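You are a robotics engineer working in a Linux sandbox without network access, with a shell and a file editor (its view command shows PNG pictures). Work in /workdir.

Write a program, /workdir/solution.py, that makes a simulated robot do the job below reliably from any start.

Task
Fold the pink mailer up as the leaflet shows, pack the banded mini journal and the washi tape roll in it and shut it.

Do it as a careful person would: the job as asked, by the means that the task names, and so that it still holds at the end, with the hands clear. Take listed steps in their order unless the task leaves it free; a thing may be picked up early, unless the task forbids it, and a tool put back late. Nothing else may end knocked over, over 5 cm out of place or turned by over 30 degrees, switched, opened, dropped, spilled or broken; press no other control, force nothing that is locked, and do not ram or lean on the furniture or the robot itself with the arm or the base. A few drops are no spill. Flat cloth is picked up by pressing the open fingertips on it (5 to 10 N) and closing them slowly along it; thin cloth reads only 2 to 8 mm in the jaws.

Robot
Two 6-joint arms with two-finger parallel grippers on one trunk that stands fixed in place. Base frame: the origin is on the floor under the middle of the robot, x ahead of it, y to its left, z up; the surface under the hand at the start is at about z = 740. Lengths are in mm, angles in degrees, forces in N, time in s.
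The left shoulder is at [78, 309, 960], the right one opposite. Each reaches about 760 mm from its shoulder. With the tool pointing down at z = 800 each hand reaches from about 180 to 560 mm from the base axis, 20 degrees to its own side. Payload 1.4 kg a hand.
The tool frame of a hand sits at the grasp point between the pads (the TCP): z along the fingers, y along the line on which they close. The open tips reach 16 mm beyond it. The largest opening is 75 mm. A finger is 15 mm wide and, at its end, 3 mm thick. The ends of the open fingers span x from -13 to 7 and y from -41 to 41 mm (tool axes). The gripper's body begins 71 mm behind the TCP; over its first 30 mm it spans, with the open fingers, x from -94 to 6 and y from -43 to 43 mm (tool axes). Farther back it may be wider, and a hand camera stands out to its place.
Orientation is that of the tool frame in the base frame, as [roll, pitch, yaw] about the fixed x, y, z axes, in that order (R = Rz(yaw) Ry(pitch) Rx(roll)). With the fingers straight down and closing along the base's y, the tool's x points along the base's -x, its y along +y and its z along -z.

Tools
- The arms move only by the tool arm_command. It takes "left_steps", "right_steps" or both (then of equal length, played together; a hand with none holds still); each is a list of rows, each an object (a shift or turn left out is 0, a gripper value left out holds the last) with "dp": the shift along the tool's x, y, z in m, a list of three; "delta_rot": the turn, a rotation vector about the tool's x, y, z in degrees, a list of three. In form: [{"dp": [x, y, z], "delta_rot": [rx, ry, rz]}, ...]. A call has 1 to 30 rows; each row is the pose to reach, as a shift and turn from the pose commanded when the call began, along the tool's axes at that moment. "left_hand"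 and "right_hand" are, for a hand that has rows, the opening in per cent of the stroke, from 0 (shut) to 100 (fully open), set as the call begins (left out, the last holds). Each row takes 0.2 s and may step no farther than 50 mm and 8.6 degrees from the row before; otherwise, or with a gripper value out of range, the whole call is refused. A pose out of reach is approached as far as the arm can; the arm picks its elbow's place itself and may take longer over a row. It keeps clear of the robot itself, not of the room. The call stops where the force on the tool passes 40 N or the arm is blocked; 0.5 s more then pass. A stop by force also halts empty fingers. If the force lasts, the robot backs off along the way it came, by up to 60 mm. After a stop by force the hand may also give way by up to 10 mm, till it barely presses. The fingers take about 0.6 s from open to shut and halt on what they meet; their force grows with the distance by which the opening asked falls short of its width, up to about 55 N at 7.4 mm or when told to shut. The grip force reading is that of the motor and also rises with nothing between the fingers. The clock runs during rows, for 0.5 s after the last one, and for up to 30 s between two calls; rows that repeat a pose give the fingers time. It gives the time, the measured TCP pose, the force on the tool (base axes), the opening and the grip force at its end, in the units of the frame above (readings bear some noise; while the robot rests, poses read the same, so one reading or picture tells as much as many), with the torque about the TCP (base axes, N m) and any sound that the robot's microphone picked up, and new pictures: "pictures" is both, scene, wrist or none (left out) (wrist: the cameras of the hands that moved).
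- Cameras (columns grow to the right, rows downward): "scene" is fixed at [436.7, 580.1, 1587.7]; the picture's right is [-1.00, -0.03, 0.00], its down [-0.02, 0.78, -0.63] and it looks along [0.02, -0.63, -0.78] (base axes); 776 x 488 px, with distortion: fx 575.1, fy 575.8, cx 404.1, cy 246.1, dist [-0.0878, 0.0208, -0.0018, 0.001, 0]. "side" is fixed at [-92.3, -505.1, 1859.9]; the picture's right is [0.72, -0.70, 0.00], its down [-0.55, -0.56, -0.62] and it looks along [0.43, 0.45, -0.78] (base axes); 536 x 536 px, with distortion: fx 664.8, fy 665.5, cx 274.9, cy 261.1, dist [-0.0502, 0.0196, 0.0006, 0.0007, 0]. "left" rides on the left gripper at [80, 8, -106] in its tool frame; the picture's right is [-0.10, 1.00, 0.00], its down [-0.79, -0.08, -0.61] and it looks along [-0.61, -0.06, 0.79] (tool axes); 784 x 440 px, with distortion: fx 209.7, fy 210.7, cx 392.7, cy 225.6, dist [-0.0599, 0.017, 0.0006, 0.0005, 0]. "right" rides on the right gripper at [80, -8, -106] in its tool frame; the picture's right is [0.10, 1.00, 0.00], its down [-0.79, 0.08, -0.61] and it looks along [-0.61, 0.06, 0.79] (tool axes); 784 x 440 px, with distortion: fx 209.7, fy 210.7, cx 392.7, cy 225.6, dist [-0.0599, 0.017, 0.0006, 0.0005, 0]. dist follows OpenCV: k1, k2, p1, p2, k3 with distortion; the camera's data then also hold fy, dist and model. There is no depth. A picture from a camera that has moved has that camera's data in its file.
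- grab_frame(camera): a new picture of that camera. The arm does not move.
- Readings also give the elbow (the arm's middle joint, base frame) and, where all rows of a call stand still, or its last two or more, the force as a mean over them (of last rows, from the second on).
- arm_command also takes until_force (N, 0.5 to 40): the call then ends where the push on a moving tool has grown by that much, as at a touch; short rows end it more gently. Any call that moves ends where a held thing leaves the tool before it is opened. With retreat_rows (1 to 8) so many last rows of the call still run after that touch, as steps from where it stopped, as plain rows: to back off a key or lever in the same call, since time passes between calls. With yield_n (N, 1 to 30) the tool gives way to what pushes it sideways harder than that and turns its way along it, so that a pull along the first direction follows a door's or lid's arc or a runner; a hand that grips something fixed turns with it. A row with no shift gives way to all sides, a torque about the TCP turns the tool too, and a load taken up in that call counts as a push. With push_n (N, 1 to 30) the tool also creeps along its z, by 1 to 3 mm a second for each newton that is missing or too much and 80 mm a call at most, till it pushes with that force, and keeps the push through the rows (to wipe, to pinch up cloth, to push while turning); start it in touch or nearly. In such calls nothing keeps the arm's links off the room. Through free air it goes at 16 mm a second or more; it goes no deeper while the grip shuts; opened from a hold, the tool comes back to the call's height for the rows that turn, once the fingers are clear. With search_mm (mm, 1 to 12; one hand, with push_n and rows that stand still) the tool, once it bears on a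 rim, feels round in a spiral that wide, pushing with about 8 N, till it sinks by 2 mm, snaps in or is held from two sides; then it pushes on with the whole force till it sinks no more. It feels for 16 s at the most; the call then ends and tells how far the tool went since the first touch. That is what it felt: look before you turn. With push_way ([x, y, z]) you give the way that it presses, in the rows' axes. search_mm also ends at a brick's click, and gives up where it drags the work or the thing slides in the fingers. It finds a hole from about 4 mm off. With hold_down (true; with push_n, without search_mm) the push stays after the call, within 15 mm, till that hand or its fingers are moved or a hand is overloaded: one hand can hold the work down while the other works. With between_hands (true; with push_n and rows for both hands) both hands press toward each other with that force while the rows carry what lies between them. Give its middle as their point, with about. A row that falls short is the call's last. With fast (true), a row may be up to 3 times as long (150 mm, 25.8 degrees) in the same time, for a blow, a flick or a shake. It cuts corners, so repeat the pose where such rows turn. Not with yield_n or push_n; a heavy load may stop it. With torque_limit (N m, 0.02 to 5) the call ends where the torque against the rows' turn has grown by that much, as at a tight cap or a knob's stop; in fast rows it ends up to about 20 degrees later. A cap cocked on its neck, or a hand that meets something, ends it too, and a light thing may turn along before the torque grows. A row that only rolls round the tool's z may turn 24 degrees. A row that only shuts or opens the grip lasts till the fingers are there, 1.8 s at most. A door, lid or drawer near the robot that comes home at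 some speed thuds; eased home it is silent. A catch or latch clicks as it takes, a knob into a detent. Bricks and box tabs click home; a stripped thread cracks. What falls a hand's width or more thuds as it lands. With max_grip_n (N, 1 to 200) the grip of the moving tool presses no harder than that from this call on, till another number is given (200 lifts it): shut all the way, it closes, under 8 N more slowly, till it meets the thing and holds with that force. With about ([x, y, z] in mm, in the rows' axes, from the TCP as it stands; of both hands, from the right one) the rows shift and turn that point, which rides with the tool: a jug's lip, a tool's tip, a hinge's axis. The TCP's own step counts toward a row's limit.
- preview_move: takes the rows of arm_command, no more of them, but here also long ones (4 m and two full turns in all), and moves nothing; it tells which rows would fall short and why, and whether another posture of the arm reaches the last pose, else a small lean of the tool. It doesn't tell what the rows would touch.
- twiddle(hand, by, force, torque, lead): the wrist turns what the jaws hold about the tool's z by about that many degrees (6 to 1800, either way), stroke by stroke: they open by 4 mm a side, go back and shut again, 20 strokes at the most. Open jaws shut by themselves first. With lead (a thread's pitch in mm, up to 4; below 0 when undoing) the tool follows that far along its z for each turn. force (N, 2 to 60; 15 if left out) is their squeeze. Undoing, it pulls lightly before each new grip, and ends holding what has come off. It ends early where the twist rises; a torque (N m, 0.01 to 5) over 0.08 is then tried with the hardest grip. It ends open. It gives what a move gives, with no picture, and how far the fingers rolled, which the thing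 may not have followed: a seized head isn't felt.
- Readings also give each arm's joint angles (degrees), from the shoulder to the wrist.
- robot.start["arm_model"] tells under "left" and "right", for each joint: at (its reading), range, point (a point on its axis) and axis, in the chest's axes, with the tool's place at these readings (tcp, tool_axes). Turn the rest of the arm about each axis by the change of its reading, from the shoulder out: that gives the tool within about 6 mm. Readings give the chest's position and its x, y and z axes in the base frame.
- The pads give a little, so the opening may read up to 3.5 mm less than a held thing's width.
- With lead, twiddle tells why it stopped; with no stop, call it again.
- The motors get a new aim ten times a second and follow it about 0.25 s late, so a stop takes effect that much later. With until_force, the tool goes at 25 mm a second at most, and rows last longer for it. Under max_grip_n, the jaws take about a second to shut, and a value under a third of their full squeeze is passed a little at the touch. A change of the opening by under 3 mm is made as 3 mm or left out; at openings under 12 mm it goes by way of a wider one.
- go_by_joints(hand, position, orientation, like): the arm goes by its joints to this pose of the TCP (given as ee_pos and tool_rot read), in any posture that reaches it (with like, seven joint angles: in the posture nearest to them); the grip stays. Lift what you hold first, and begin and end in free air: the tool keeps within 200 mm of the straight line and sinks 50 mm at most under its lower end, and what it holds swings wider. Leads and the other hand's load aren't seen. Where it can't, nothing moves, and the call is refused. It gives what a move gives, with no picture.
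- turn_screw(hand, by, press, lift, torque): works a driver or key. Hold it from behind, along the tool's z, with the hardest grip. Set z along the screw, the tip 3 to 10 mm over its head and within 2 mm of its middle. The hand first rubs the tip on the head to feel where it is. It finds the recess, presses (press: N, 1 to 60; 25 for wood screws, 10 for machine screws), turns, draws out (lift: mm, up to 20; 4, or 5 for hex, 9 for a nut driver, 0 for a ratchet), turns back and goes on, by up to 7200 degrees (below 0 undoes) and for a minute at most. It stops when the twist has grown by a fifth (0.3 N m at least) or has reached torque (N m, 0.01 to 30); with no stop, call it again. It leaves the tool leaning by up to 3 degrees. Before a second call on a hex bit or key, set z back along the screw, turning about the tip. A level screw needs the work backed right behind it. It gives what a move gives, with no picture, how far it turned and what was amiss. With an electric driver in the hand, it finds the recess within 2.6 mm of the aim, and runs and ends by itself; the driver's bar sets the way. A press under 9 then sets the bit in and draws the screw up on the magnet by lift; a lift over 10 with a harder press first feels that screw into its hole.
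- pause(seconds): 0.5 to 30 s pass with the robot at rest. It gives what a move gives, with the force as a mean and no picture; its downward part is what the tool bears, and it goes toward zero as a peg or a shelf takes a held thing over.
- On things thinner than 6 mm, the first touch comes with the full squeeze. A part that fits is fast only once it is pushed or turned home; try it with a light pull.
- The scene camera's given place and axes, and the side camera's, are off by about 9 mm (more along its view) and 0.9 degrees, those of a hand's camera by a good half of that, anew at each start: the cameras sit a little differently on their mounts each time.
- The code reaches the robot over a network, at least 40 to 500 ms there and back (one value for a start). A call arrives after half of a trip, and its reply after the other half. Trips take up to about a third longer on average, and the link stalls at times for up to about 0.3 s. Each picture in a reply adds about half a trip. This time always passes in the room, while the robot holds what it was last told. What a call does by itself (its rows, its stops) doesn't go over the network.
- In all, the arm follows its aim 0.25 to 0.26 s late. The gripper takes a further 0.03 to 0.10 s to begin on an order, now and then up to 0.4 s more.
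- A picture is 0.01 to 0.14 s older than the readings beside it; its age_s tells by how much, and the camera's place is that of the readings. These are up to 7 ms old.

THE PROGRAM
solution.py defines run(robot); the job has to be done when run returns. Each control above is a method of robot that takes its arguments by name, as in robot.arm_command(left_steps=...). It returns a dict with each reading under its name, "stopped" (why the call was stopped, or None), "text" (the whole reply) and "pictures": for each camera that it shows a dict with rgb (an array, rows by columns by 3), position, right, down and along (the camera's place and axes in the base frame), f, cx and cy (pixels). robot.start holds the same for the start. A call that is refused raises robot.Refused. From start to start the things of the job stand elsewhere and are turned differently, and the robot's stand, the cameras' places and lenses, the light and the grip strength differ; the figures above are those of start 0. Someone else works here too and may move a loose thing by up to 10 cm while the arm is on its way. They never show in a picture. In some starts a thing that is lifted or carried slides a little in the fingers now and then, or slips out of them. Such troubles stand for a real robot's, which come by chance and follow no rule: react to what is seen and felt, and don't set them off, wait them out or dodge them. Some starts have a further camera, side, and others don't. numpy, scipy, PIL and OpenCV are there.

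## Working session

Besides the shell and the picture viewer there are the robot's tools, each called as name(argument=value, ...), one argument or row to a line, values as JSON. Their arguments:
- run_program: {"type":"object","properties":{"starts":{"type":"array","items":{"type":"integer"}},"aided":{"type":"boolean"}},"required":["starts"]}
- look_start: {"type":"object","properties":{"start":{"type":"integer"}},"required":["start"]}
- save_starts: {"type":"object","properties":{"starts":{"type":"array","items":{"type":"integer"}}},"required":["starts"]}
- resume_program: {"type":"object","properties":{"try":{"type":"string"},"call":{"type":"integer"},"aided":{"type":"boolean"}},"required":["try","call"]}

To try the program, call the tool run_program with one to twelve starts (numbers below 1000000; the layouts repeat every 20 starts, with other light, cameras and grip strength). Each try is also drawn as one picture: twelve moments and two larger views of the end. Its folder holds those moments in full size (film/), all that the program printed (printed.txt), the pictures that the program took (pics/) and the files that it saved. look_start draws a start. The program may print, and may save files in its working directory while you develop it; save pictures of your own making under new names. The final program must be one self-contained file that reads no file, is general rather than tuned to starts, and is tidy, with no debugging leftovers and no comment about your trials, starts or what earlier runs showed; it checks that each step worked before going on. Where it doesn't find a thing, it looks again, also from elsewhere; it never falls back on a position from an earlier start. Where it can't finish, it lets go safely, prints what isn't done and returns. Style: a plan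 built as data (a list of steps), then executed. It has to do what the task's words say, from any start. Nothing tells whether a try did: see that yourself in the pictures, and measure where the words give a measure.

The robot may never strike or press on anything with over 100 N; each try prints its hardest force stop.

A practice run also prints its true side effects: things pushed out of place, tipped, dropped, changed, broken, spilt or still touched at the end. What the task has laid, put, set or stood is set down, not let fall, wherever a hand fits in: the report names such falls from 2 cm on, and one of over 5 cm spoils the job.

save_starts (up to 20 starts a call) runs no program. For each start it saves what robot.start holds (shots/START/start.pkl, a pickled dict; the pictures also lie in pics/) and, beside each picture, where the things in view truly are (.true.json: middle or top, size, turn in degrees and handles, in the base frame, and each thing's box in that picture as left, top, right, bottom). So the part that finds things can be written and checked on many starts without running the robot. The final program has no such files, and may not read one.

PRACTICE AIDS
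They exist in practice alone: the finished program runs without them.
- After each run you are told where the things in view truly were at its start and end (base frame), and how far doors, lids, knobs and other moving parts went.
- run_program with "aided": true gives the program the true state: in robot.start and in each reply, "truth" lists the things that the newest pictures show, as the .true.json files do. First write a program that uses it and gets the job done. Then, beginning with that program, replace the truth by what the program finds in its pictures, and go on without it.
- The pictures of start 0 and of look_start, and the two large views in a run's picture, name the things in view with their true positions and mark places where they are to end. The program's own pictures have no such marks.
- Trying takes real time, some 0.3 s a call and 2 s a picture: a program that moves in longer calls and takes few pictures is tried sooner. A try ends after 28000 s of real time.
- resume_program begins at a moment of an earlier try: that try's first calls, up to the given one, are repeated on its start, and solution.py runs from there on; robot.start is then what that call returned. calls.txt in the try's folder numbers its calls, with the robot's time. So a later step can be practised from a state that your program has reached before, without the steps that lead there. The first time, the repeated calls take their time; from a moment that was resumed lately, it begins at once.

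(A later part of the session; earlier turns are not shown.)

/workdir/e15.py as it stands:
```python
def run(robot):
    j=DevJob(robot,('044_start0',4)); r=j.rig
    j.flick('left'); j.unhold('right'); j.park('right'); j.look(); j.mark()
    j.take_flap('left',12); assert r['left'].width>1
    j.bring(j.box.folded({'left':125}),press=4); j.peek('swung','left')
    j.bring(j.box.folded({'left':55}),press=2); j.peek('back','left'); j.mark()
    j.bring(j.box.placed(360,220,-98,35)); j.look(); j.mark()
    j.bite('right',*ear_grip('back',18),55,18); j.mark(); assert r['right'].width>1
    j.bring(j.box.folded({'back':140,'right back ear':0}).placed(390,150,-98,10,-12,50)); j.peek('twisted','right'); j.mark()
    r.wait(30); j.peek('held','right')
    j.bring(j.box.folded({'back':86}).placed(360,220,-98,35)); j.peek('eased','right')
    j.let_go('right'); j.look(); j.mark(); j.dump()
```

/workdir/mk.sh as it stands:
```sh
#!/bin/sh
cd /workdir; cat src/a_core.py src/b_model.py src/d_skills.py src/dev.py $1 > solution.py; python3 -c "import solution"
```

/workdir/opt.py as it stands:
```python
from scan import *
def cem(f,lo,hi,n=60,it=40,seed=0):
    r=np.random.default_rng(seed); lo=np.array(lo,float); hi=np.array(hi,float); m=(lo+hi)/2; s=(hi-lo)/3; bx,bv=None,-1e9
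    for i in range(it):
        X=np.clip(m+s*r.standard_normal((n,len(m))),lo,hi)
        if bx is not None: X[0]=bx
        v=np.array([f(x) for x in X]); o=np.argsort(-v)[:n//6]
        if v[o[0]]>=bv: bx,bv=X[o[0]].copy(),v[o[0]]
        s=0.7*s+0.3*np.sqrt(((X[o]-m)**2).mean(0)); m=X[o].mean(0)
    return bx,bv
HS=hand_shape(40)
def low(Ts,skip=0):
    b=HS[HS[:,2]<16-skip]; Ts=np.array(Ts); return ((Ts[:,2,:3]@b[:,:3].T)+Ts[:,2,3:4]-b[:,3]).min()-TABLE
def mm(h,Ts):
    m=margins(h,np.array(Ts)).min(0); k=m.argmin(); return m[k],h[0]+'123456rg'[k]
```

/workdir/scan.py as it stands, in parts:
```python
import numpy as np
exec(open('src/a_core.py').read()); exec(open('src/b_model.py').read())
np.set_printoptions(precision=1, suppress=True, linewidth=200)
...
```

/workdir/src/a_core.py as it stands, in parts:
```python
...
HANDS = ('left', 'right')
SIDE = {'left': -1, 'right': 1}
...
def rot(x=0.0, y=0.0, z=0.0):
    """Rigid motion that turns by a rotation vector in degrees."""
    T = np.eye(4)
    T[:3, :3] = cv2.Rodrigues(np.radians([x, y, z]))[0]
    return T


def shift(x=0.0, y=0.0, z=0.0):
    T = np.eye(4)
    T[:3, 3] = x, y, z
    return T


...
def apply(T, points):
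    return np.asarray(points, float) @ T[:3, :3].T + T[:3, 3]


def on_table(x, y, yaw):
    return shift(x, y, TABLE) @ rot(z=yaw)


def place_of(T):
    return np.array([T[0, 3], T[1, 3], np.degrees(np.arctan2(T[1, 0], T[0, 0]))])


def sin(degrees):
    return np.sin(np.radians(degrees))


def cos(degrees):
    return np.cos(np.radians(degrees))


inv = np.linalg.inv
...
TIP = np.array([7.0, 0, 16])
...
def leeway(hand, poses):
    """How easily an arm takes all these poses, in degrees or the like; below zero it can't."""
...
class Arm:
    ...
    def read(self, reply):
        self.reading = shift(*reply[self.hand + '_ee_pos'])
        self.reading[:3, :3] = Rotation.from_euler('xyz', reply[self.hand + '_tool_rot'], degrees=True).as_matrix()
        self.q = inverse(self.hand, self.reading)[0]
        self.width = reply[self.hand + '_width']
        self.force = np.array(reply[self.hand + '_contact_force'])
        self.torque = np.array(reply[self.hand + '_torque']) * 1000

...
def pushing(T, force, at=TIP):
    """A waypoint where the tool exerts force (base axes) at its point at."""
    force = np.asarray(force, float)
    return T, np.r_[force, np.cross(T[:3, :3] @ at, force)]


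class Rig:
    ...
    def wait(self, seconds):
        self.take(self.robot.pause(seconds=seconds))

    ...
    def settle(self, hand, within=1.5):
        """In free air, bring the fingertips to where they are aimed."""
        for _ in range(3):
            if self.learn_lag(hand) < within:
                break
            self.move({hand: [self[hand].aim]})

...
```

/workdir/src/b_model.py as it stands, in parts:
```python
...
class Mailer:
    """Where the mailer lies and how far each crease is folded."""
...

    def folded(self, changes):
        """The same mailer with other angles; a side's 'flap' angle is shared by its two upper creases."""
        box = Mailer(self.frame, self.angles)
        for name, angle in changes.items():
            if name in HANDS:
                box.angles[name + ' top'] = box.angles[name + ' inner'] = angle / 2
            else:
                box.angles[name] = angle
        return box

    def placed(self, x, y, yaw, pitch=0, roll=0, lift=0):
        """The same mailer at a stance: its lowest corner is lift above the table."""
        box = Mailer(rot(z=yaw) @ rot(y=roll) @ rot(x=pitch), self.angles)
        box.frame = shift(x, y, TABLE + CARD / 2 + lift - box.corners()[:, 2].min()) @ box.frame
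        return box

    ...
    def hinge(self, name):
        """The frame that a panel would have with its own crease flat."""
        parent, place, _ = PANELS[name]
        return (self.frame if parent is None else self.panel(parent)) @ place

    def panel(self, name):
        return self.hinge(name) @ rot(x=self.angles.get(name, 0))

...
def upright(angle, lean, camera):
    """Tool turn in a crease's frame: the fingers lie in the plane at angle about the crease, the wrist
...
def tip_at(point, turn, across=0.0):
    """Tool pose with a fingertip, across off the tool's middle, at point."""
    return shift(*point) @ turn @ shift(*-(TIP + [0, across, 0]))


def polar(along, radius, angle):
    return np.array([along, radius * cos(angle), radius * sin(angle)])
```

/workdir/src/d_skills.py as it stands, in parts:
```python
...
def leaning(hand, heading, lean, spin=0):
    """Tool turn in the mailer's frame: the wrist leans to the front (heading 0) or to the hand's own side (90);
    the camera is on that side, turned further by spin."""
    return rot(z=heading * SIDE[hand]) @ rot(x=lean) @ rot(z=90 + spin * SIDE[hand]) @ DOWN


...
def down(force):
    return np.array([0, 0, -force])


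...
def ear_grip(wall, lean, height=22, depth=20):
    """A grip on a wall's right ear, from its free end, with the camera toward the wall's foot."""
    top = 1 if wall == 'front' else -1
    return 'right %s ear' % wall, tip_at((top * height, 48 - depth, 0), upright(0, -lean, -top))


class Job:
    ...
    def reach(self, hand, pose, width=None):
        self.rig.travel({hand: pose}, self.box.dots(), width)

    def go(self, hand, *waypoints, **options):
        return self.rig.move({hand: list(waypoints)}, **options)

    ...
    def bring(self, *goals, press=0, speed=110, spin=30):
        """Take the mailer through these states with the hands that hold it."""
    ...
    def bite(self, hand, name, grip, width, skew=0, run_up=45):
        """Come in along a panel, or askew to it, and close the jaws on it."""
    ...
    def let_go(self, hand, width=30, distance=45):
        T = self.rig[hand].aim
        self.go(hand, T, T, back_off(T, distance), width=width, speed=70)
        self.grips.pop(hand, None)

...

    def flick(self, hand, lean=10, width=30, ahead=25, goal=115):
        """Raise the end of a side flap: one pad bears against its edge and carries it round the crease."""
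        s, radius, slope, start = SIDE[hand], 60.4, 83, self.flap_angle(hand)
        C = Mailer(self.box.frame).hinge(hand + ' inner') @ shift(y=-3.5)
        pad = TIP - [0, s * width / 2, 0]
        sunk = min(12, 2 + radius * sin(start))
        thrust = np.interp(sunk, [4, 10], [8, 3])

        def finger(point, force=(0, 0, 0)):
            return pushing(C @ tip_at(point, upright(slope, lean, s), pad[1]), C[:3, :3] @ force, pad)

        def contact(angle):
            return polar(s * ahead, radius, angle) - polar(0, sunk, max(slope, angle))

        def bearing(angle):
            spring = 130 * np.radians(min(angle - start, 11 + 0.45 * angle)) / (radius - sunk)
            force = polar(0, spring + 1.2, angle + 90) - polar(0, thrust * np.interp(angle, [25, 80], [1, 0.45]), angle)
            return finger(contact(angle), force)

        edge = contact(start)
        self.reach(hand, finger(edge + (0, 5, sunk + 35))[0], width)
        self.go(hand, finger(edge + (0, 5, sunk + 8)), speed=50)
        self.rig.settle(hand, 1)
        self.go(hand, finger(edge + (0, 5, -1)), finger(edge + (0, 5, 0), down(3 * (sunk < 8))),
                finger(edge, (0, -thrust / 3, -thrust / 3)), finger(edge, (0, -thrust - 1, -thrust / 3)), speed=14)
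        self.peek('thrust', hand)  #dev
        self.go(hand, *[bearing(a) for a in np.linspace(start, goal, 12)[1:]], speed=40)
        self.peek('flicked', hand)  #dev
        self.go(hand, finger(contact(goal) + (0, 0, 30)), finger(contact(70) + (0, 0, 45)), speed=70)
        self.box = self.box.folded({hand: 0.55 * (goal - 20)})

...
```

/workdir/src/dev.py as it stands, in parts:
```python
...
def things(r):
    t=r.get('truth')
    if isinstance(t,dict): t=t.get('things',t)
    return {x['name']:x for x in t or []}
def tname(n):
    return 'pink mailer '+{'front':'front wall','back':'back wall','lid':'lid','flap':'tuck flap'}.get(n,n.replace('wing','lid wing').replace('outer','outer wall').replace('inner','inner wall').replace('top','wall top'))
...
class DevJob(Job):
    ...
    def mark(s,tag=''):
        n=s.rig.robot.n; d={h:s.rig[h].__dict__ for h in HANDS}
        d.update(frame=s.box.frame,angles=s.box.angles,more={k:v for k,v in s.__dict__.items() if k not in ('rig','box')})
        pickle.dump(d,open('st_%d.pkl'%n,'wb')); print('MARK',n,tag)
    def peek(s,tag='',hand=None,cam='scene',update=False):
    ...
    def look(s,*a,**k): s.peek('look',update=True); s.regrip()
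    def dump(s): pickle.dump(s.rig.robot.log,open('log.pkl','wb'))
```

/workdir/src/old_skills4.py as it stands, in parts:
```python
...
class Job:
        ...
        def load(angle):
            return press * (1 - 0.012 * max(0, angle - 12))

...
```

```bash
cd /workdir; cat > e16.py <<'E'
def trial(j,hand,lean,slope,yaw,peak,press,thrust=8,speed=40,width=30,ahead=25):
    s,radius=SIDE[hand],60.4; arm=j.rig[hand]
    C=Mailer(j.box.frame).hinge(hand+' inner')@shift(y=-3.5); pad=TIP-[0,s*width/2,0]
    def finger(p,f=(0,0,0)): return pushing(C@tip_at(p,rot(z=-s*yaw)@upright(slope,lean,s),pad[1]),C[:3,:3]@f,pad)
    def at(): return apply(inv(C)@arm.pose,pad)[1:]-(radius,0)
    e=polar(s*ahead,radius,0)
    j.go(hand,finger(e+(0,6,8)),speed=50,width=width); j.rig.settle(hand,1); o=[]
    j.go(hand,finger(e+(0,6,-3)),finger(e+(0,6,-2),down(press)),speed=14); o.append(at())
    for t in (peak*.5,peak*.75,peak): j.go(hand,finger(e+(0,0,-2),(0,-t,-press)),speed=14); o.append(at())
    j.go(hand,*[finger(polar(s*ahead,radius,a)+(0,0,-2),polar(0,1.2+a/25,a+90)-polar(0,thrust,a)) for a in (0,9,18)],speed=speed); o.append(at())
    t=things(j.rig.robot.grab_frame(camera='left')); a=sum(t[tname(hand+n)]['now'] for n in (' top',' inner'))
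    print('lean',lean,'slope',slope,'yaw',yaw,'peak',peak,'press',press,'|',*o,'=> %.0f'%a,'m',(place_of(inv(j.box.frame)@on_table(*t['pink mailer']['centre'][:2],t['pink mailer']['yaw'])) if 'pink mailer' in t else ''))
    j.go(hand,finger(e+(0,6,18)),speed=50)
    if 'pink mailer' in t: j.box.frame=on_table(*t['pink mailer']['centre'][:2],t['pink mailer']['yaw'])
def run(robot):
    j=DevJob(robot,('044_start0',4)); r=j.rig
    C=j.box.hinge('left inner'); j.reach('left',C@tip_at((-25,62,35),upright(83,10,-1),15),30)
    for p in [(10,83,0,9,2.7),(10,83,0,9,2.7),(10,83,0,12,2.7),(10,83,12,9,2.7),(10,83,-12,9,2.7),(10,96,0,9,2.7),(10,96,0,12,2.7),(25,83,0,9,2.7),(25,96,0,9,2.7),(0,96,0,9,2.7),(10,83,0,9,1),(10,83,0,12,5)]:
        trial(j,'left',*p)
E
./mk.sh e16.py
```

```text
(no output)
```

resume_program(
  try="044_start0",
  call=4,
  aided=true,
)

```text
start 0: the program ran to its end; ended at 182 s after 127 calls; force stops 0; side effects: mailer is still touched; picture: runs/046_start0/film.png
truly, at the start (base frame, mm): pink mailer middle [390.0, 70.0, 741.0], turned -108.0 degrees; banded mini journal middle [508.0, -229.0, 752.0], turned -5.0 degrees; pink mailer inside top [394.0, 69.0, 743.0], turned -108.0 degrees; washi tape roll middle [495.0, -323.0, 752.0], turned 171.0 degrees; order board middle [503.0, -269.0, 742.0], turned -9.0 degrees; pink mailer right inner wall middle [333.0, -102.0, 741.0], turned to -0.0 degrees (shut 90.0, open 0.0); pink mailer right wall top middle [343.0, -72.0, 741.0], turned to -0.0 degrees (shut 90.0, open 0.0); pink mailer right back ear middle [431.0, -57.0, 741.0], turned to 0.0 degrees (shut 90.0, open 0.0); pink mailer right outer wall middle [353.0, -42.0, 741.0], turned to -0.0 degrees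 (shut 90.0, open 0.0); pink mailer right lid wing middle [511.0, -73.0, 741.0], turned to 0.0 degrees (shut 90.0, open 0.0); pink mailer right front ear middle [281.0, -7.0, 741.0], turned to -0.0 degrees (shut 90.0, open 0.0); pink mailer left front ear middle [349.0, 197.0, 741.0], turned to -0.0 degrees (shut 90.0, open 0.0); pink mailer back wall middle [467.0, 45.0, 741.0], turned to -0.0 degrees (shut 90.0, open 0.0); pink mailer left inner wall middle [447.0, 242.0, 741.0], turned to -0.0 degrees (shut 90.0, open 0.0); pink mailer lid middle [542.0, 20.0, 741.0], turned to -0.0 degrees (shut 90.0, open 0.0); pink mailer left wall top middle [437.0, 212.0, 741.0], turned to -0.0 degrees (shut 90.0, open 0.0)
truly, at the end (base frame, mm): pink mailer middle [391.0, 71.0, 741.0], turned -108.0 degrees; banded mini journal middle [508.0, -229.0, 752.0], turned -5.0 degrees; pink mailer inside top [395.0, 69.0, 743.0], turned -108.0 degrees; washi tape roll middle [495.0, -323.0, 752.0], turned 171.0 degrees; pink mailer left inner wall middle [448.0, 243.0, 743.0], turned to 0.8 degrees (shut 90.0, open 0.0); pink mailer left wall top middle [438.0, 213.0, 742.0], turned to 0.7 degrees (shut 90.0, open 0.0); pink mailer front wall middle [315.0, 96.0, 742.0], turned to 0.0 degrees (shut 90.0, open 0.0); pink mailer left outer wall middle [428.0, 182.0, 742.0], turned to 0.3 degrees (shut 90.0, open 0.0); pink mailer back wall middle [468.0, 45.0, 741.0], turned to 0.0 degrees (shut 90.0, open 0.0); pink mailer right outer wall middle [354.0, -41.0, 742.0], turned to 0.0 degrees (shut 90.0, open 0.0); pink mailer left front ear middle [350.0, 197.0, 742.0], turned to 0.0 degrees (shut 90.0, open 0.0); pink mailer right front ear middle [282.0, -6.0, 742.0], turned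 to 0.0 degrees (shut 90.0, open 0.0); pink mailer right back ear middle [432.0, -56.0, 742.0], turned to 0.0 degrees (shut 90.0, open 0.0); pink mailer right wall top middle [344.0, -72.0, 742.0], turned to -0.0 degrees (shut 90.0, open 0.0); pink mailer left back ear middle [500.0, 147.0, 742.0], turned to 0.0 degrees (shut 90.0, open 0.0); pink mailer right inner wall middle [334.0, -102.0, 742.0], turned to -0.0 degrees (shut 90.0, open 0.0)
truly, parts that move: pink mailer right inner wall turns from 90 (shut) to 0 (open) degrees: -0 at the start, -0 to -0 on the way, -0 at the end; pink mailer right wall top turns from 90 (shut) to 0 (open) degrees: -0 at the start, -0 to -0 on the way, -0 at the end; pink mailer right back ear turns from 90 (shut) to 0 (open) degrees: 0 at the start, 0 to 0 on the way, 0 at the end; pink mailer right outer wall turns from 90 (shut) to 0 (open) degrees: -0 at the start, -0 to -0 on the way, 0 at the end; pink mailer right lid wing turns from 90 (shut) to 0 (open) degrees: 0 at the start, 0 to 0 on the way, 0 at the end; pink mailer right front ear turns from 90 (shut) to 0 (open) degrees: -0 at the start, -0 to -0 on the way, 0 at the end; pink mailer left front ear turns from 90 (shut) to 0 (open) degrees: -0 at the start, -0 to -0 on the way, 0 at the end; pink mailer back wall turns from 90 (shut) to 0 (open) degrees: -0 at the start, -0 to -0 on the way, 0 at the end
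lean 10 slope 83 yaw 0 peak 9 press 2.7 | [ 6.3 -3. ] [ 0.2 -2.9] [-1.1 -2.7] [-2.  -3.2] [-3.2 13.8] => 9 m [-0.3  1.  -0. ]
lean 10 slope 83 yaw 0 peak 9 press 2.7 | [ 6.4 -2.9] [ 0.1 -2.8] [-1.3 -2.9] [-2.3 -2.9] [-3.3 13.4] => 1 m [ 0.  0. -0.]
lean 10 slope 83 yaw 0 peak 12 press 2.7 | [ 7.  -3.8] [-0.7 -3. ] [-2.4 -3.3] [-3.9 -3.6] [-3.3 12.3] => 10 m [ 0.  0. -0.]
lean 10 slope 83 yaw 12 peak 9 press 2.7 | [ 7.  -3.4] [ 0.1 -3.2] [-1.3 -3.6] [-2.5 -3.4] [-3.3 12.3] => 10 m [ 0.  0. -0.]
lean 10 slope 83 yaw -12 peak 9 press 2.7 | [ 4.2 -2. ] [ 0.5 -2. ] [-0.4 -2.7] [-1.6 -2.4] [-49.4  11.8] => 0 m [ 0.  0. -0.]
lean 10 slope 96 yaw 0 peak 9 press 2.7 | [6.8 2.1] [-2.7  2. ] [-14.5   0.6] [-29.9  -0.7] [-42.8   9.7] => 0 m [ 0.  0. -0.]
lean 10 slope 96 yaw 0 peak 12 press 2.7 | [6.6 2. ] [-4.5  0.8] [-26.1  -0.9] [-30.6  -1.6] [-42.5   5.1] => 0 m [ 0.  0. -0.]
lean 25 slope 83 yaw 0 peak 9 press 2.7 | [ 7.  -3.2] [ 1.4 -2.9] [ 0.1 -2.9] [-1.  -3.1] [-2.2 13.2] => 10 m [ 0.  0. -0.]
lean 25 slope 96 yaw 0 peak 9 press 2.7 | [6.5 2.2] [0.4 2.1] [-9.  2.] [-25.2  -0.3] [-43.8   4.7] => 0 m [ 0.  0. -0.]
lean 0 slope 96 yaw 0 peak 9 press 2.7 | [6.  1.5] [-0.6  1.9] [-12.9   0.2] [-29.1  -1.5] [-42.6   6.1] => 0 m [ 0.  0. -0.]
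lean 10 slope 83 yaw 0 peak 9 press 1 | [6.2 0.9] [-21.4   0.2] [-33.6   0.7] [-45.4   0.5] [-47.7  16.5] => 0 m [-1.  -0.3 -0. ]
lean 10 slope 83 yaw 0 peak 12 press 5 | [ 6.4 -4. ] [-0.9 -4.2] [-2.8 -4.1] [-4.2 -3.9] [-3.8 11.1] => 9 m [ 0.  0. -0.]
```

```bash
cd /workdir; python3 - <<'E'
s=open('e16.py').read()
s=s.replace("for t in (peak*.5,peak*.75,peak): j.go(hand,finger(e+(0,0,-2),(0,-t,-press)),speed=14); o.append(at())","j.go(hand,*[finger(e+(0,0,-2),(0,-t,-press)) for t in (peak*.4,peak)],speed=14); o.append(at())")
s=s.replace("(0,9,18)","(0,11,23)").replace("    print('lean'","    j.rig.wait(4); t=things(j.rig.robot.grab_frame(camera='left')); b=sum(t[tname(hand+n)]['now'] for n in (' top',' inner'))\n    print('lean'").replace("'=> %.0f'%a","'=> %.1f %.1f'%(a,b)")
s=s.replace("width=30","width=44")
a=s.index('    for p in [')
s=s[:a]+'''    for p in [(25,83,10,11,4),(12,83,12,11,4),(12,83,25,11,4),(25,83,0,11,4),(25,83,10,11,4,5),(25,86,10,11,4)]*2:
        trial(j,'left',*p)
'''
open('e16.py','w').write(s)
E
./mk.sh e16.py
```

```text
(no output)
```

resume_program(
  try="044_start0",
  call=4,
  aided=true,
)

```text
start 0: the program ran to its end; ended at 228 s after 124 calls; force stops 0; side effects: mailer is still touched; picture: runs/047_start0/film.png
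truly, at the start (base frame, mm): pink mailer middle [390.0, 70.0, 741.0], turned -108.0 degrees; banded mini journal middle [508.0, -229.0, 752.0], turned -5.0 degrees; pink mailer inside top [394.0, 69.0, 743.0], turned -108.0 degrees; washi tape roll middle [495.0, -323.0, 752.0], turned 171.0 degrees; order board middle [503.0, -269.0, 742.0], turned -9.0 degrees; pink mailer right inner wall middle [333.0, -102.0, 741.0], turned to -0.0 degrees (shut 90.0, open 0.0); pink mailer right wall top middle [343.0, -72.0, 741.0], turned to -0.0 degrees (shut 90.0, open 0.0); pink mailer right back ear middle [431.0, -57.0, 741.0], turned to 0.0 degrees (shut 90.0, open 0.0); pink mailer right outer wall middle [353.0, -42.0, 741.0], turned to -0.0 degrees (shut 90.0, open 0.0); pink mailer right lid wing middle [511.0, -73.0, 741.0], turned to 0.0 degrees (shut 90.0, open 0.0); pink mailer right front ear middle [281.0, -7.0, 741.0], turned to -0.0 degrees (shut 90.0, open 0.0); pink mailer left front ear middle [349.0, 197.0, 741.0], turned to -0.0 degrees (shut 90.0, open 0.0); pink mailer back wall middle [467.0, 45.0, 741.0], turned to -0.0 degrees (shut 90.0, open 0.0); pink mailer left inner wall middle [447.0, 242.0, 741.0], turned to -0.0 degrees (shut 90.0, open 0.0); pink mailer lid middle [542.0, 20.0, 741.0], turned to -0.0 degrees (shut 90.0, open 0.0); pink mailer left wall top middle [437.0, 212.0, 741.0], turned to -0.0 degrees (shut 90.0, open 0.0)
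truly, at the end (base frame, mm): pink mailer middle [391.0, 69.0, 741.0], turned -108.0 degrees; banded mini journal middle [508.0, -229.0, 752.0], turned -5.0 degrees; pink mailer inside top [395.0, 68.0, 743.0], turned -108.0 degrees; washi tape roll middle [495.0, -323.0, 752.0], turned 171.0 degrees; pink mailer left inner wall middle [448.0, 241.0, 742.0], turned to 0.5 degrees (shut 90.0, open 0.0); pink mailer left wall top middle [438.0, 212.0, 742.0], turned to 0.3 degrees (shut 90.0, open 0.0); pink mailer front wall middle [315.0, 94.0, 742.0], turned to 0.0 degrees (shut 90.0, open 0.0); pink mailer left outer wall middle [428.0, 181.0, 742.0], turned to 0.0 degrees (shut 90.0, open 0.0); pink mailer back wall middle [468.0, 44.0, 741.0], turned to 0.0 degrees (shut 90.0, open 0.0); pink mailer right outer wall middle [354.0, -42.0, 742.0], turned to 0.0 degrees (shut 90.0, open 0.0); pink mailer left front ear middle [349.0, 196.0, 742.0], turned to 0.0 degrees (shut 90.0, open 0.0); pink mailer right front ear middle [282.0, -8.0, 742.0], turned to 0.0 degrees (shut 90.0, open 0.0); pink mailer right back ear middle [432.0, -58.0, 742.0], turned to 0.0 degrees (shut 90.0, open 0.0); pink mailer left back ear middle [500.0, 146.0, 742.0], turned to 0.0 degrees (shut 90.0, open 0.0); pink mailer right wall top middle [344.0, -73.0, 742.0], turned to -0.0 degrees (shut 90.0, open 0.0); pink mailer right inner wall middle [334.0, -103.0, 742.0], turned to -0.0 degrees (shut 90.0, open 0.0)
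truly, parts that move: pink mailer right inner wall turns from 90 (shut) to 0 (open) degrees: -0 at the start, -0 to -0 on the way, -0 at the end; pink mailer right wall top turns from 90 (shut) to 0 (open) degrees: -0 at the start, -0 to -0 on the way, -0 at the end; pink mailer right back ear turns from 90 (shut) to 0 (open) degrees: 0 at the start, 0 to 0 on the way, 0 at the end; pink mailer right outer wall turns from 90 (shut) to 0 (open) degrees: -0 at the start, -0 to -0 on the way, 0 at the end; pink mailer right lid wing turns from 90 (shut) to 0 (open) degrees: 0 at the start, 0 to 0 on the way, 0 at the end; pink mailer right front ear turns from 90 (shut) to 0 (open) degrees: -0 at the start, -0 to -0 on the way, 0 at the end; pink mailer left front ear turns from 90 (shut) to 0 (open) degrees: -0 at the start, -0 to -0 on the way, 0 at the end; pink mailer back wall turns from 90 (shut) to 0 (open) degrees: -0 at the start, -0 to -0 on the way, 0 at the end
lean 25 slope 83 yaw 10 peak 11 press 4 | [ 5.3 -3. ] [-2.7 -3.2] [-4.7 19.4] => 20.6 20.7 m [-0.3  1.  -0. ]
lean 12 slope 83 yaw 12 peak 11 press 4 | [ 5.7 -3.6] [-3.9 -4.1] [-5.8 17.6] => 20.0 20.1 m [ 0.  0. -0.]
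lean 12 slope 83 yaw 25 peak 11 press 4 | [ 7.4 -3.3] [-3.4 -3.1] [-6.5 20.7] => 23.5 23.6 m [ 0.  0. -0.]
lean 25 slope 83 yaw 0 peak 11 press 4 | [ 6.7 -3. ] [-3.3 -3.1] [-6.2 21.2] => 23.9 24.0 m [ 0.  0. -0.]
lean 25 slope 83 yaw 10 peak 11 press 4 | [ 6.  -2.9] [-3.1 -3.2] [-2.7 18.4] => 13.2 13.2 m [ 0.  0. -0.]
lean 25 slope 86 yaw 10 peak 11 press 4 | [ 5.9 -3.4] [-3.4 -3.3] [-6.3 20.3] => 22.7 22.8 m [ 0.  0. -0.]
lean 25 slope 83 yaw 10 peak 11 press 4 | [ 5.9 -3. ] [-3.3 -3.6] [-5.  17.9] => 19.7 20.4 m [ 0.  0. -0.]
lean 12 slope 83 yaw 12 peak 11 press 4 | [ 6.4 -3.8] [-4.4 -3.7] [-5.8 16.7] => 19.3 19.4 m [ 0.  0. -0.]
lean 12 slope 83 yaw 25 peak 11 press 4 | [ 7.  -3.6] [-3.5 -3.4] [-5.9 18.5] => 19.9 20.5 m [ 1.   0.3 -0. ]
lean 25 slope 83 yaw 0 peak 11 press 4 | [ 6.9 -2.9] [-2.9 -3.3] [-5.5 21.6] => 24.5 24.6 m [ 0.  0. -0.]
lean 25 slope 83 yaw 10 peak 11 press 4 | [ 7.  -3.1] [-2.7 -3.5] [-2.2 18.6] => 12.0 12.2 m [ 0.  0. -0.]
lean 25 slope 86 yaw 10 peak 11 press 4 | [ 6.4 -3.4] [-2.7 -3.4] [-5.7 19.5] => 22.3 22.3 m [ 0.  0. -0.]
```

```bash
cd /workdir
python3 - <<'E'
s=open('src/d_skills.py').read()
s=s.replace("def flick(self, hand, lean=10, width=30,","def flick(self, hand, lean=18, width=44,")
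s=s.replace("tip_at(point, upright(slope, lean, s), pad[1])","tip_at(point, rot(z=-12 * s) @ upright(slope, lean, s), pad[1])")
s=s.replace('''finger(edge + (0, 5, -1)), finger(edge + (0, 5, 0), down(3 * (sunk < 8))),
                finger(edge, (0, -thrust / 3, -thrust / 3)), finger(edge, (0, -thrust - 1, -thrust / 3)), speed=14)''','''finger(edge + (0, 6, -1)), finger(edge + (0, 6, 0), down(press)),
                finger(edge, (0, -0.55 * thrust, -press)), finger(edge, (0, -1.4 * thrust, -press)), speed=14)''')
s=s.replace("thrust = np.interp(sunk, [4, 10], [8, 3])","thrust, press = np.interp(sunk, [4, 10], [8, 3]), np.interp(sunk, [4, 10], [4, 1])")
s=s.replace("edge + (0, 5, sunk","edge + (0, 6, sunk")
open('src/d_skills.py','w').write(s)
E
./mk.sh e15.py
```

```text
(no output)
```

resume_program(
  try="044_start0",
  call=4,
  aided=true,
)

```text
start 0: the program ran to its end; ended at 113 s after 42 calls; force stops 0; side effects: mailer left inner is still touched; picture: runs/048_start0/film.png
truly, at the start (base frame, mm): pink mailer middle [390.0, 70.0, 741.0], turned -108.0 degrees; banded mini journal middle [508.0, -229.0, 752.0], turned -5.0 degrees; pink mailer inside top [394.0, 69.0, 743.0], turned -108.0 degrees; washi tape roll middle [495.0, -323.0, 752.0], turned 171.0 degrees; order board middle [503.0, -269.0, 742.0], turned -9.0 degrees; pink mailer right inner wall middle [333.0, -102.0, 741.0], turned to -0.0 degrees (shut 90.0, open 0.0); pink mailer right wall top middle [343.0, -72.0, 741.0], turned to -0.0 degrees (shut 90.0, open 0.0); pink mailer right back ear middle [431.0, -57.0, 741.0], turned to 0.0 degrees (shut 90.0, open 0.0); pink mailer right outer wall middle [353.0, -42.0, 741.0], turned to -0.0 degrees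 (shut 90.0, open 0.0); pink mailer right lid wing middle [511.0, -73.0, 741.0], turned to 0.0 degrees (shut 90.0, open 0.0); pink mailer right front ear middle [281.0, -7.0, 741.0], turned to -0.0 degrees (shut 90.0, open 0.0); pink mailer left front ear middle [349.0, 197.0, 741.0], turned to -0.0 degrees (shut 90.0, open 0.0); pink mailer back wall middle [467.0, 45.0, 741.0], turned to -0.0 degrees (shut 90.0, open 0.0); pink mailer left inner wall middle [447.0, 242.0, 741.0], turned to -0.0 degrees (shut 90.0, open 0.0); pink mailer lid middle [542.0, 20.0, 741.0], turned to -0.0 degrees (shut 90.0, open 0.0); pink mailer left wall top middle [437.0, 212.0, 741.0], turned to -0.0 degrees (shut 90.0, open 0.0)
truly, at the end (base frame, mm): pink mailer middle [361.0, 219.0, 802.0], turned -97.0 degrees; banded mini journal middle [508.0, -229.0, 752.0], turned -5.0 degrees; pink mailer inside top [364.0, 218.0, 805.0], turned -97.0 degrees; washi tape roll middle [495.0, -323.0, 752.0], turned 171.0 degrees; pink mailer left inner wall middle [368.0, 389.0, 823.0], turned to 50.1 degrees (shut 90.0, open 0.0); pink mailer left wall top middle [379.0, 368.0, 804.0], turned to 1.3 degrees (shut 90.0, open 0.0); pink mailer right inner wall middle [338.0, 39.0, 801.0], turned to -0.0 degrees (shut 90.0, open 0.0); pink mailer right back ear middle [376.0, 109.0, 854.0], turned to -0.7 degrees (shut 90.0, open 0.0); pink mailer right wall top middle [342.0, 70.0, 801.0], turned to -0.0 degrees (shut 90.0, open 0.0); pink mailer left outer wall middle [375.0, 335.0, 803.0], turned to 2.5 degrees (shut 90.0, open 0.0); pink mailer right outer wall middle [346.0, 102.0, 801.0], turned to -0.3 degrees (shut 90.0, open 0.0); pink mailer right lid wing middle [336.0, 123.0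, 924.0], turned to 0.0 degrees (shut 90.0, open 0.0); pink mailer left back ear middle [403.0, 322.0, 854.0], turned to -0.2 degrees (shut 90.0, open 0.0); pink mailer left front ear middle [310.0, 334.0, 758.0], turned to 0.0 degrees (shut 90.0, open 0.0); pink mailer left lid wing middle [360.0, 318.0, 924.0], turned to 0.0 degrees (shut 90.0, open 0.0); pink mailer right front ear middle [282.0, 121.0, 757.0], turned to 0.0 degrees (shut 90.0, open 0.0)
truly, parts that move: pink mailer right inner wall turns from 90 (shut) to 0 (open) degrees: -0 at the start, -0 to -0 on the way, -0 at the end; pink mailer right wall top turns from 90 (shut) to 0 (open) degrees: -0 at the start, -0 to -0 on the way, -0 at the end; pink mailer right back ear turns from 90 (shut) to 0 (open) degrees: 0 at the start, -5.3 to 17.8 on the way, -0.7 at the end; pink mailer right outer wall turns from 90 (shut) to 0 (open) degrees: -0 at the start, -0.3 to -0 on the way, -0.3 at the end; pink mailer right lid wing turns from 90 (shut) to 0 (open) degrees: 0 at the start, 0 to 0 on the way, 0 at the end; pink mailer right front ear turns from 90 (shut) to 0 (open) degrees: -0 at the start, -0 to -0 on the way, 0 at the end; pink mailer left front ear turns from 90 (shut) to 0 (open) degrees: -0 at the start, -0 to -0 on the way, 0 at the end; pink mailer back wall turns from 90 (shut) to 0 (open) degrees: -0 at the start, -0.1 to 86.9 on the way, 86.9 at the end
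11 thrust | err [ 3.  -0.5 -1.3] F [-10.9   1.1   5.5] w 44.9
13 flicked li=48 | err [ 12.2 -12.9  -9.6] F [-0.2 -1.4  0.4] w 44.1
17 look lt=1 li=48
MARK 17 
23 in | err [-1.   1.1  1.3] F [-1.5  2.4 -1.4] w 31.0
25 bitten moved [ 3 -1  0  0  0 -1] | err [-1.5  0.  -1.2] F [-0.8  0.5 -0.2] w 2.3
27 swung lt=8 li=116 moved [ 4 -4  0  0  0 -1] | err [ 2.   0.9 -6.1] F [-2.4 -2.6  2.7] w 2.3
29 back lt=1 li=55 moved [ 5 -6  0  0  0 -2] | err [-1.3 -0.9 -5.4] F [ 2.3 -3.2  0.1] w 2.3
MARK 29 
31 look lt=1 li=54 moved [13  2 -2  0  0 -1]
MARK 31 
36 in | err [ 2.5  0.4 -0.8] F [ 0.9 -1.4  1.2] w 55.1
38 bitten moved [ 0 -1 -2  0  0  0] | err [ 0.2  2.1 -2.6] F [-1.3  0.2 -1.7] w 2.0
MARK 38 
40 twisted li=49 rbe=-5 moved [-4  0 -5  3  4 -1] | err [-1.9 -1.7 -4.4] F [-0.4  1.7  2.4] w 2.0
MARK 40 
42 held li=49 rbe=-5 moved [-4  0 -5  3  4 -1] | err [-1.9 -1.9 -4.5] F [-0.1 -0.3 -0.2] w 2.0
44 eased lo=2 li=50 moved [ 1  1 -3 -1  1  1] | err [-0.5  3.5 -0.5] F [0.6 0.5 2.7] w 2.0
46 look lo=2 li=50 moved [ 1  1 -2  0  1  1]
MARK 46
```

```bash
cd /workdir
python3 - <<'E'
s=open('src/b_model.py').read()
a=s.index('    def folded('); b=s.index('    def placed(')
s=s[:a]+'''    def folded(self, changes):
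        return Mailer(self.frame, {**self.angles, **changes})

'''+s[b:]
open('src/b_model.py','w').write(s)
s=open('src/d_skills.py').read()
s=s.replace("self.box.folded({hand: 0.55 * (goal - 20)})","self.box.folded({hand + ' inner': 0.5 * (goal - 15)})")
s+='''
    def poke_ear(self, hand, wall, reach=32, height=30):
        """Sweep an ear round its upright crease with the shut fingers."""
        s, t = SIDE[hand], 1 if wall == 'back' else -1
        turn = leaning(hand, 90, 28, 150 if wall == 'back' else 0) if wall == 'back' else leaning(hand, 90, 25)
        hinge = apply(inv(self.box.frame) @ self.box.panel(wall), [85 * s * t, height, 0])

        def finger(angle, radius=reach, rise=0):
            point = hinge + (s * radius * cos(angle), -t * radius * sin(angle), rise)
            return self.box.frame @ tip_at(point, turn)

        self.reach(hand, finger(-35, 42, 45), 0)
        self.go(hand, finger(-35, 42), speed=60)
        self.rig.settle(hand, 2)
        self.go(hand, finger(-10, 36), *[finger(a) for a in np.linspace(10, 130, 7)], speed=45)
        self.peek('poked', hand)  #dev
        self.go(hand, *[finger(a) for a in (110, 85, 60)], finger(40, 45), finger(40, 55, 40), speed=70)
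        self.box = self.box.folded({'%s %s ear' % (hand, wall): 68})
'''
s=s.replace("leaning(hand, 90, 28, 150 if wall == 'back' else 0) if wall","leaning(hand, 90, 28, -150) if wall")
open('src/d_skills.py','w').write(s)
E
python3 - <<'E'
import os; os.chdir('/workdir')
exec(open('scan.py').read()); exec(open('src/d_skills.py').read())
for h in HANDS:
  for sp in (0,150,-150):
    T=leaning(h,90,28,sp); print(h,sp,'cam dir',T[:3,0],'wrist dir',-T[:3,2],[round(float(leeway(h,[on_table(350,y,-93)@tip_at((SIDE[h]*X,Y,30),T) for X,Y in ((120,75),(64,26))]))) for y in (100,160,215)])
E
cat > e17.py <<'E'
def run(robot):
    j=DevJob(robot,('048_start0',46)); r=j.rig
    j.bring(j.box.placed(365,222,-80,0,0,15),j.box.placed(368,225,-62,-33)); j.look(); j.mark()
    j.bite('right',*ear_grip('front',45),55,8); j.mark(); assert r['right'].width>1
    j.bring(j.box.folded({'front':140,'right front ear':0}).placed(340,115,-101,20,5,115)); j.peek('twisted','right'); j.mark()
    r.wait(30); j.peek('held','right')
    j.bring(j.box.folded({'front':86}).placed(350,170,-93,0,0,30),j.box.folded({'front':86}).placed(350,170,-93)); j.peek('eased','right')
    j.let_go('right'); j.look(); j.mark(); j.dump()
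E
./mk.sh e17.py
```

```text
left 0 cam dir [-0.9  0.  -0.5] wrist dir [-0.5 -0.   0.9] [32, 22, 12]
left 150 cam dir [0.8 0.5 0.4] wrist dir [-0.5 -0.   0.9] [-1, 12, 23]
left -150 cam dir [ 0.8 -0.5  0.4] wrist dir [-0.5 -0.   0.9] [46, 39, 32]
right 0 cam dir [ 0.9 -0.  -0.5] wrist dir [ 0.5 -0.   0.9] [55, 45, 24]
right 150 cam dir [-0.8  0.5  0.4] wrist dir [ 0.5 -0.   0.9] [-46, -53, -58]
right -150 cam dir [-0.8 -0.5  0.4] wrist dir [ 0.5 -0.   0.9] [19, 12, 7]
```

resume_program(
  try="048_start0",
  call=46,
  aided=true,
)

```text
start 0: the program ran to its end; ended at 172 s after 18 calls; force stops 0; side effects: mailer left inner is still touched; picture: runs/049_start0/film.png
truly, at the start (base frame, mm): pink mailer middle [390.0, 70.0, 741.0], turned -108.0 degrees; banded mini journal middle [508.0, -229.0, 752.0], turned -5.0 degrees; pink mailer inside top [394.0, 69.0, 743.0], turned -108.0 degrees; washi tape roll middle [495.0, -323.0, 752.0], turned 171.0 degrees; order board middle [503.0, -269.0, 742.0], turned -9.0 degrees; pink mailer right inner wall middle [333.0, -102.0, 741.0], turned to -0.0 degrees (shut 90.0, open 0.0); pink mailer right wall top middle [343.0, -72.0, 741.0], turned to -0.0 degrees (shut 90.0, open 0.0); pink mailer right back ear middle [431.0, -57.0, 741.0], turned to 0.0 degrees (shut 90.0, open 0.0); pink mailer right outer wall middle [353.0, -42.0, 741.0], turned to -0.0 degrees (shut 90.0, open 0.0); pink mailer right lid wing middle [511.0, -73.0, 741.0], turned to 0.0 degrees (shut 90.0, open 0.0); pink mailer right front ear middle [281.0, -7.0, 741.0], turned to -0.0 degrees (shut 90.0, open 0.0); pink mailer left front ear middle [349.0, 197.0, 741.0], turned to -0.0 degrees (shut 90.0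, open 0.0); pink mailer back wall middle [467.0, 45.0, 741.0], turned to -0.0 degrees (shut 90.0, open 0.0); pink mailer left inner wall middle [447.0, 242.0, 741.0], turned to -0.0 degrees (shut 90.0, open 0.0); pink mailer lid middle [542.0, 20.0, 741.0], turned to -0.0 degrees (shut 90.0, open 0.0); pink mailer left wall top middle [437.0, 212.0, 741.0], turned to -0.0 degrees (shut 90.0, open 0.0)
truly, at the end (base frame, mm): pink mailer middle [354.0, 171.0, 743.0], turned -93.0 degrees; banded mini journal middle [508.0, -229.0, 752.0], turned -5.0 degrees; pink mailer inside top [358.0, 171.0, 744.0], turned -93.0 degrees; washi tape roll middle [495.0, -323.0, 752.0], turned 171.0 degrees; pink mailer left inner wall middle [363.0, 342.0, 764.0], turned to 48.9 degrees (shut 90.0, open 0.0); pink mailer left wall top middle [361.0, 321.0, 743.0], turned to 0.7 degrees (shut 90.0, open 0.0); pink mailer right front ear middle [293.0, 66.0, 771.0], turned to 0.3 degrees (shut 90.0, open 0.0); pink mailer left outer wall middle [360.0, 288.0, 743.0], turned to -0.2 degrees (shut 90.0, open 0.0); pink mailer left front ear middle [303.0, 281.0, 772.0], turned to 0.0 degrees (shut 90.0, open 0.0); pink mailer right wall top middle [347.0, 21.0, 743.0], turned to 0.8 degrees (shut 90.0, open 0.0); pink mailer right inner wall middle [345.0, -10.0, 744.0], turned to 0.7 degrees (shut 90.0, open 0.0); pink mailer right outer wall middle [348.0, 54.0, 743.0], turned to 0.1 degrees (shut 90.0, open 0.0); pink mailer left back ear middle [421.0, 275.0, 767.0], turned to -0.2 degrees (shut 90.0, open 0.0); pink mailer right back ear middle [411.0, 61.0, 767.0], turned to -0.7 degrees (shut 90.0, open 0.0); pink mailer left lid wing middle [451.0, 264.0, 842.0], turned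 to 0.0 degrees (shut 90.0, open 0.0); pink mailer front wall middle [298.0, 174.0, 773.0], turned to 79.5 degrees (shut 90.0, open 0.0)
truly, parts that move: pink mailer right inner wall turns from 90 (shut) to 0 (open) degrees: -0 at the start, -0 to 0.8 on the way, 0.7 at the end; pink mailer right wall top turns from 90 (shut) to 0 (open) degrees: -0 at the start, -0 to 1 on the way, 0.8 at the end; pink mailer right back ear turns from 90 (shut) to 0 (open) degrees: 0 at the start, -5.3 to 17.8 on the way, -0.7 at the end; pink mailer right outer wall turns from 90 (shut) to 0 (open) degrees: -0 at the start, -0.3 to 2.2 on the way, 0.1 at the end; pink mailer right lid wing turns from 90 (shut) to 0 (open) degrees: 0 at the start, -1.1 to 0 on the way, -1.1 at the end; pink mailer right front ear turns from 90 (shut) to 0 (open) degrees: -0 at the start, -0.1 to 9.1 on the way, 0.3 at the end; pink mailer left front ear turns from 90 (shut) to 0 (open) degrees: -0 at the start, -0 to -0 on the way, 0 at the end; pink mailer back wall turns from 90 (shut) to 0 (open) degrees: -0 at the start, -0.1 to 86.9 on the way, 86.9 at the end
48 look moved [ 1 -9 -1  2  4 -2]
MARK 48 
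54 in | err [-2.2 -0.9  5.4] F [ 0.5 -0.8  2.7] w 55.1
56 bitten | err [-2.7 -0.6  1.4] F [-0.2  1.  -0.9] w 2.0
MARK 56 
58 twisted fr=134 moved [-1 -3 -7 -4  0  2] | err [-1.4  2.2 -1.2] F [-0.2 -2.7 -0.5] w 2.0
MARK 58 
60 held fr=134 moved [-1 -3 -6 -4  0  2] | err [-1.9  2.6 -0.9] F [-0.2 -0.9 -0.5] w 2.0
62 eased fr=84 moved [-1  4  3 -2  0  0] | err [-5.5  2.2  7.4] F [0.5 1.2 2.7] w 2.0
64 look fr=80 moved [-1  4  2 -2  0  0]
MARK 64
```

```bash
cd /workdir; ls runs/049_start0/film runs/049_start0/pics | head -40; python3 - <<'E'
import pickle
L=pickle.load(open('/workdir/runs/049_start0/log.pkl','rb'))
for n,k,r in L:
    if r.get('truth'):
        t=r['truth']; t=t.get('things',t) if isinstance(t,dict) else t
        print(n,k,{x['name'][12:]:x['now'] for x in t if 'now' in x and abs(x['now'])>2}, [x['name'][12:] for x in t if 'back w' in x['name'] or x['name'].endswith('lid')])
E
```

```text
runs/049_start0/film:
00_0s.png
01_13s.png
02_27s.png
03_44s.png
04_58s.png
05_70s.png
06_107s.png
07_118s.png
08_126s.png
09_165s.png
10_169s.png
11_172s.png

runs/049_start0/pics:
060_scene.json
060_scene.png
062_scene.json
062_scene.png
069_scene.json
069_scene.png
071_scene.json
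071_scene.png
073_scene.json
073_scene.png
076_scene.json
076_scene.png
078_scene.json
078_scene.png
080_scene.json
080_scene.png
47 arm_command {'left inner wall': 47.7} []
48 grab_frame {'left inner wall': 47.7} []
49 arm_command {'left inner wall': 47.7} []
50 arm_command {'left inner wall': 47.7} []
51 arm_command {'left inner wall': 47.7} []
52 arm_command {'left inner wall': 47.7} []
53 arm_command {'left inner wall': 47.7} []
54 grab_frame {'left inner wall': 47.7} []
55 arm_command {'right front ear': 9.0, 'left inner wall': 47.3, 'left outer wall': 2.5, 'right outer wall': 2.2} []
56 grab_frame {'right front ear': 9.1, 'left inner wall': 47.3, 'left outer wall': 2.5, 'right outer wall': 2.2} []
57 arm_command {'left inner wall': 49.2, 'front wall': 133.5} []
58 grab_frame {'left inner wall': 49.2, 'front wall': 133.5} []
59 pause {'left inner wall': 49.3, 'front wall': 133.7} []
60 grab_frame {'left inner wall': 49.3, 'front wall': 133.7} []
61 arm_command {'left inner wall': 49.5, 'front wall': 83.4} []
62 grab_frame {'left inner wall': 49.4, 'front wall': 83.5} []
63 arm_command {'left inner wall': 48.9, 'front wall': 79.5} []
64 grab_frame {'left inner wall': 48.9, 'front wall': 79.5} []
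```

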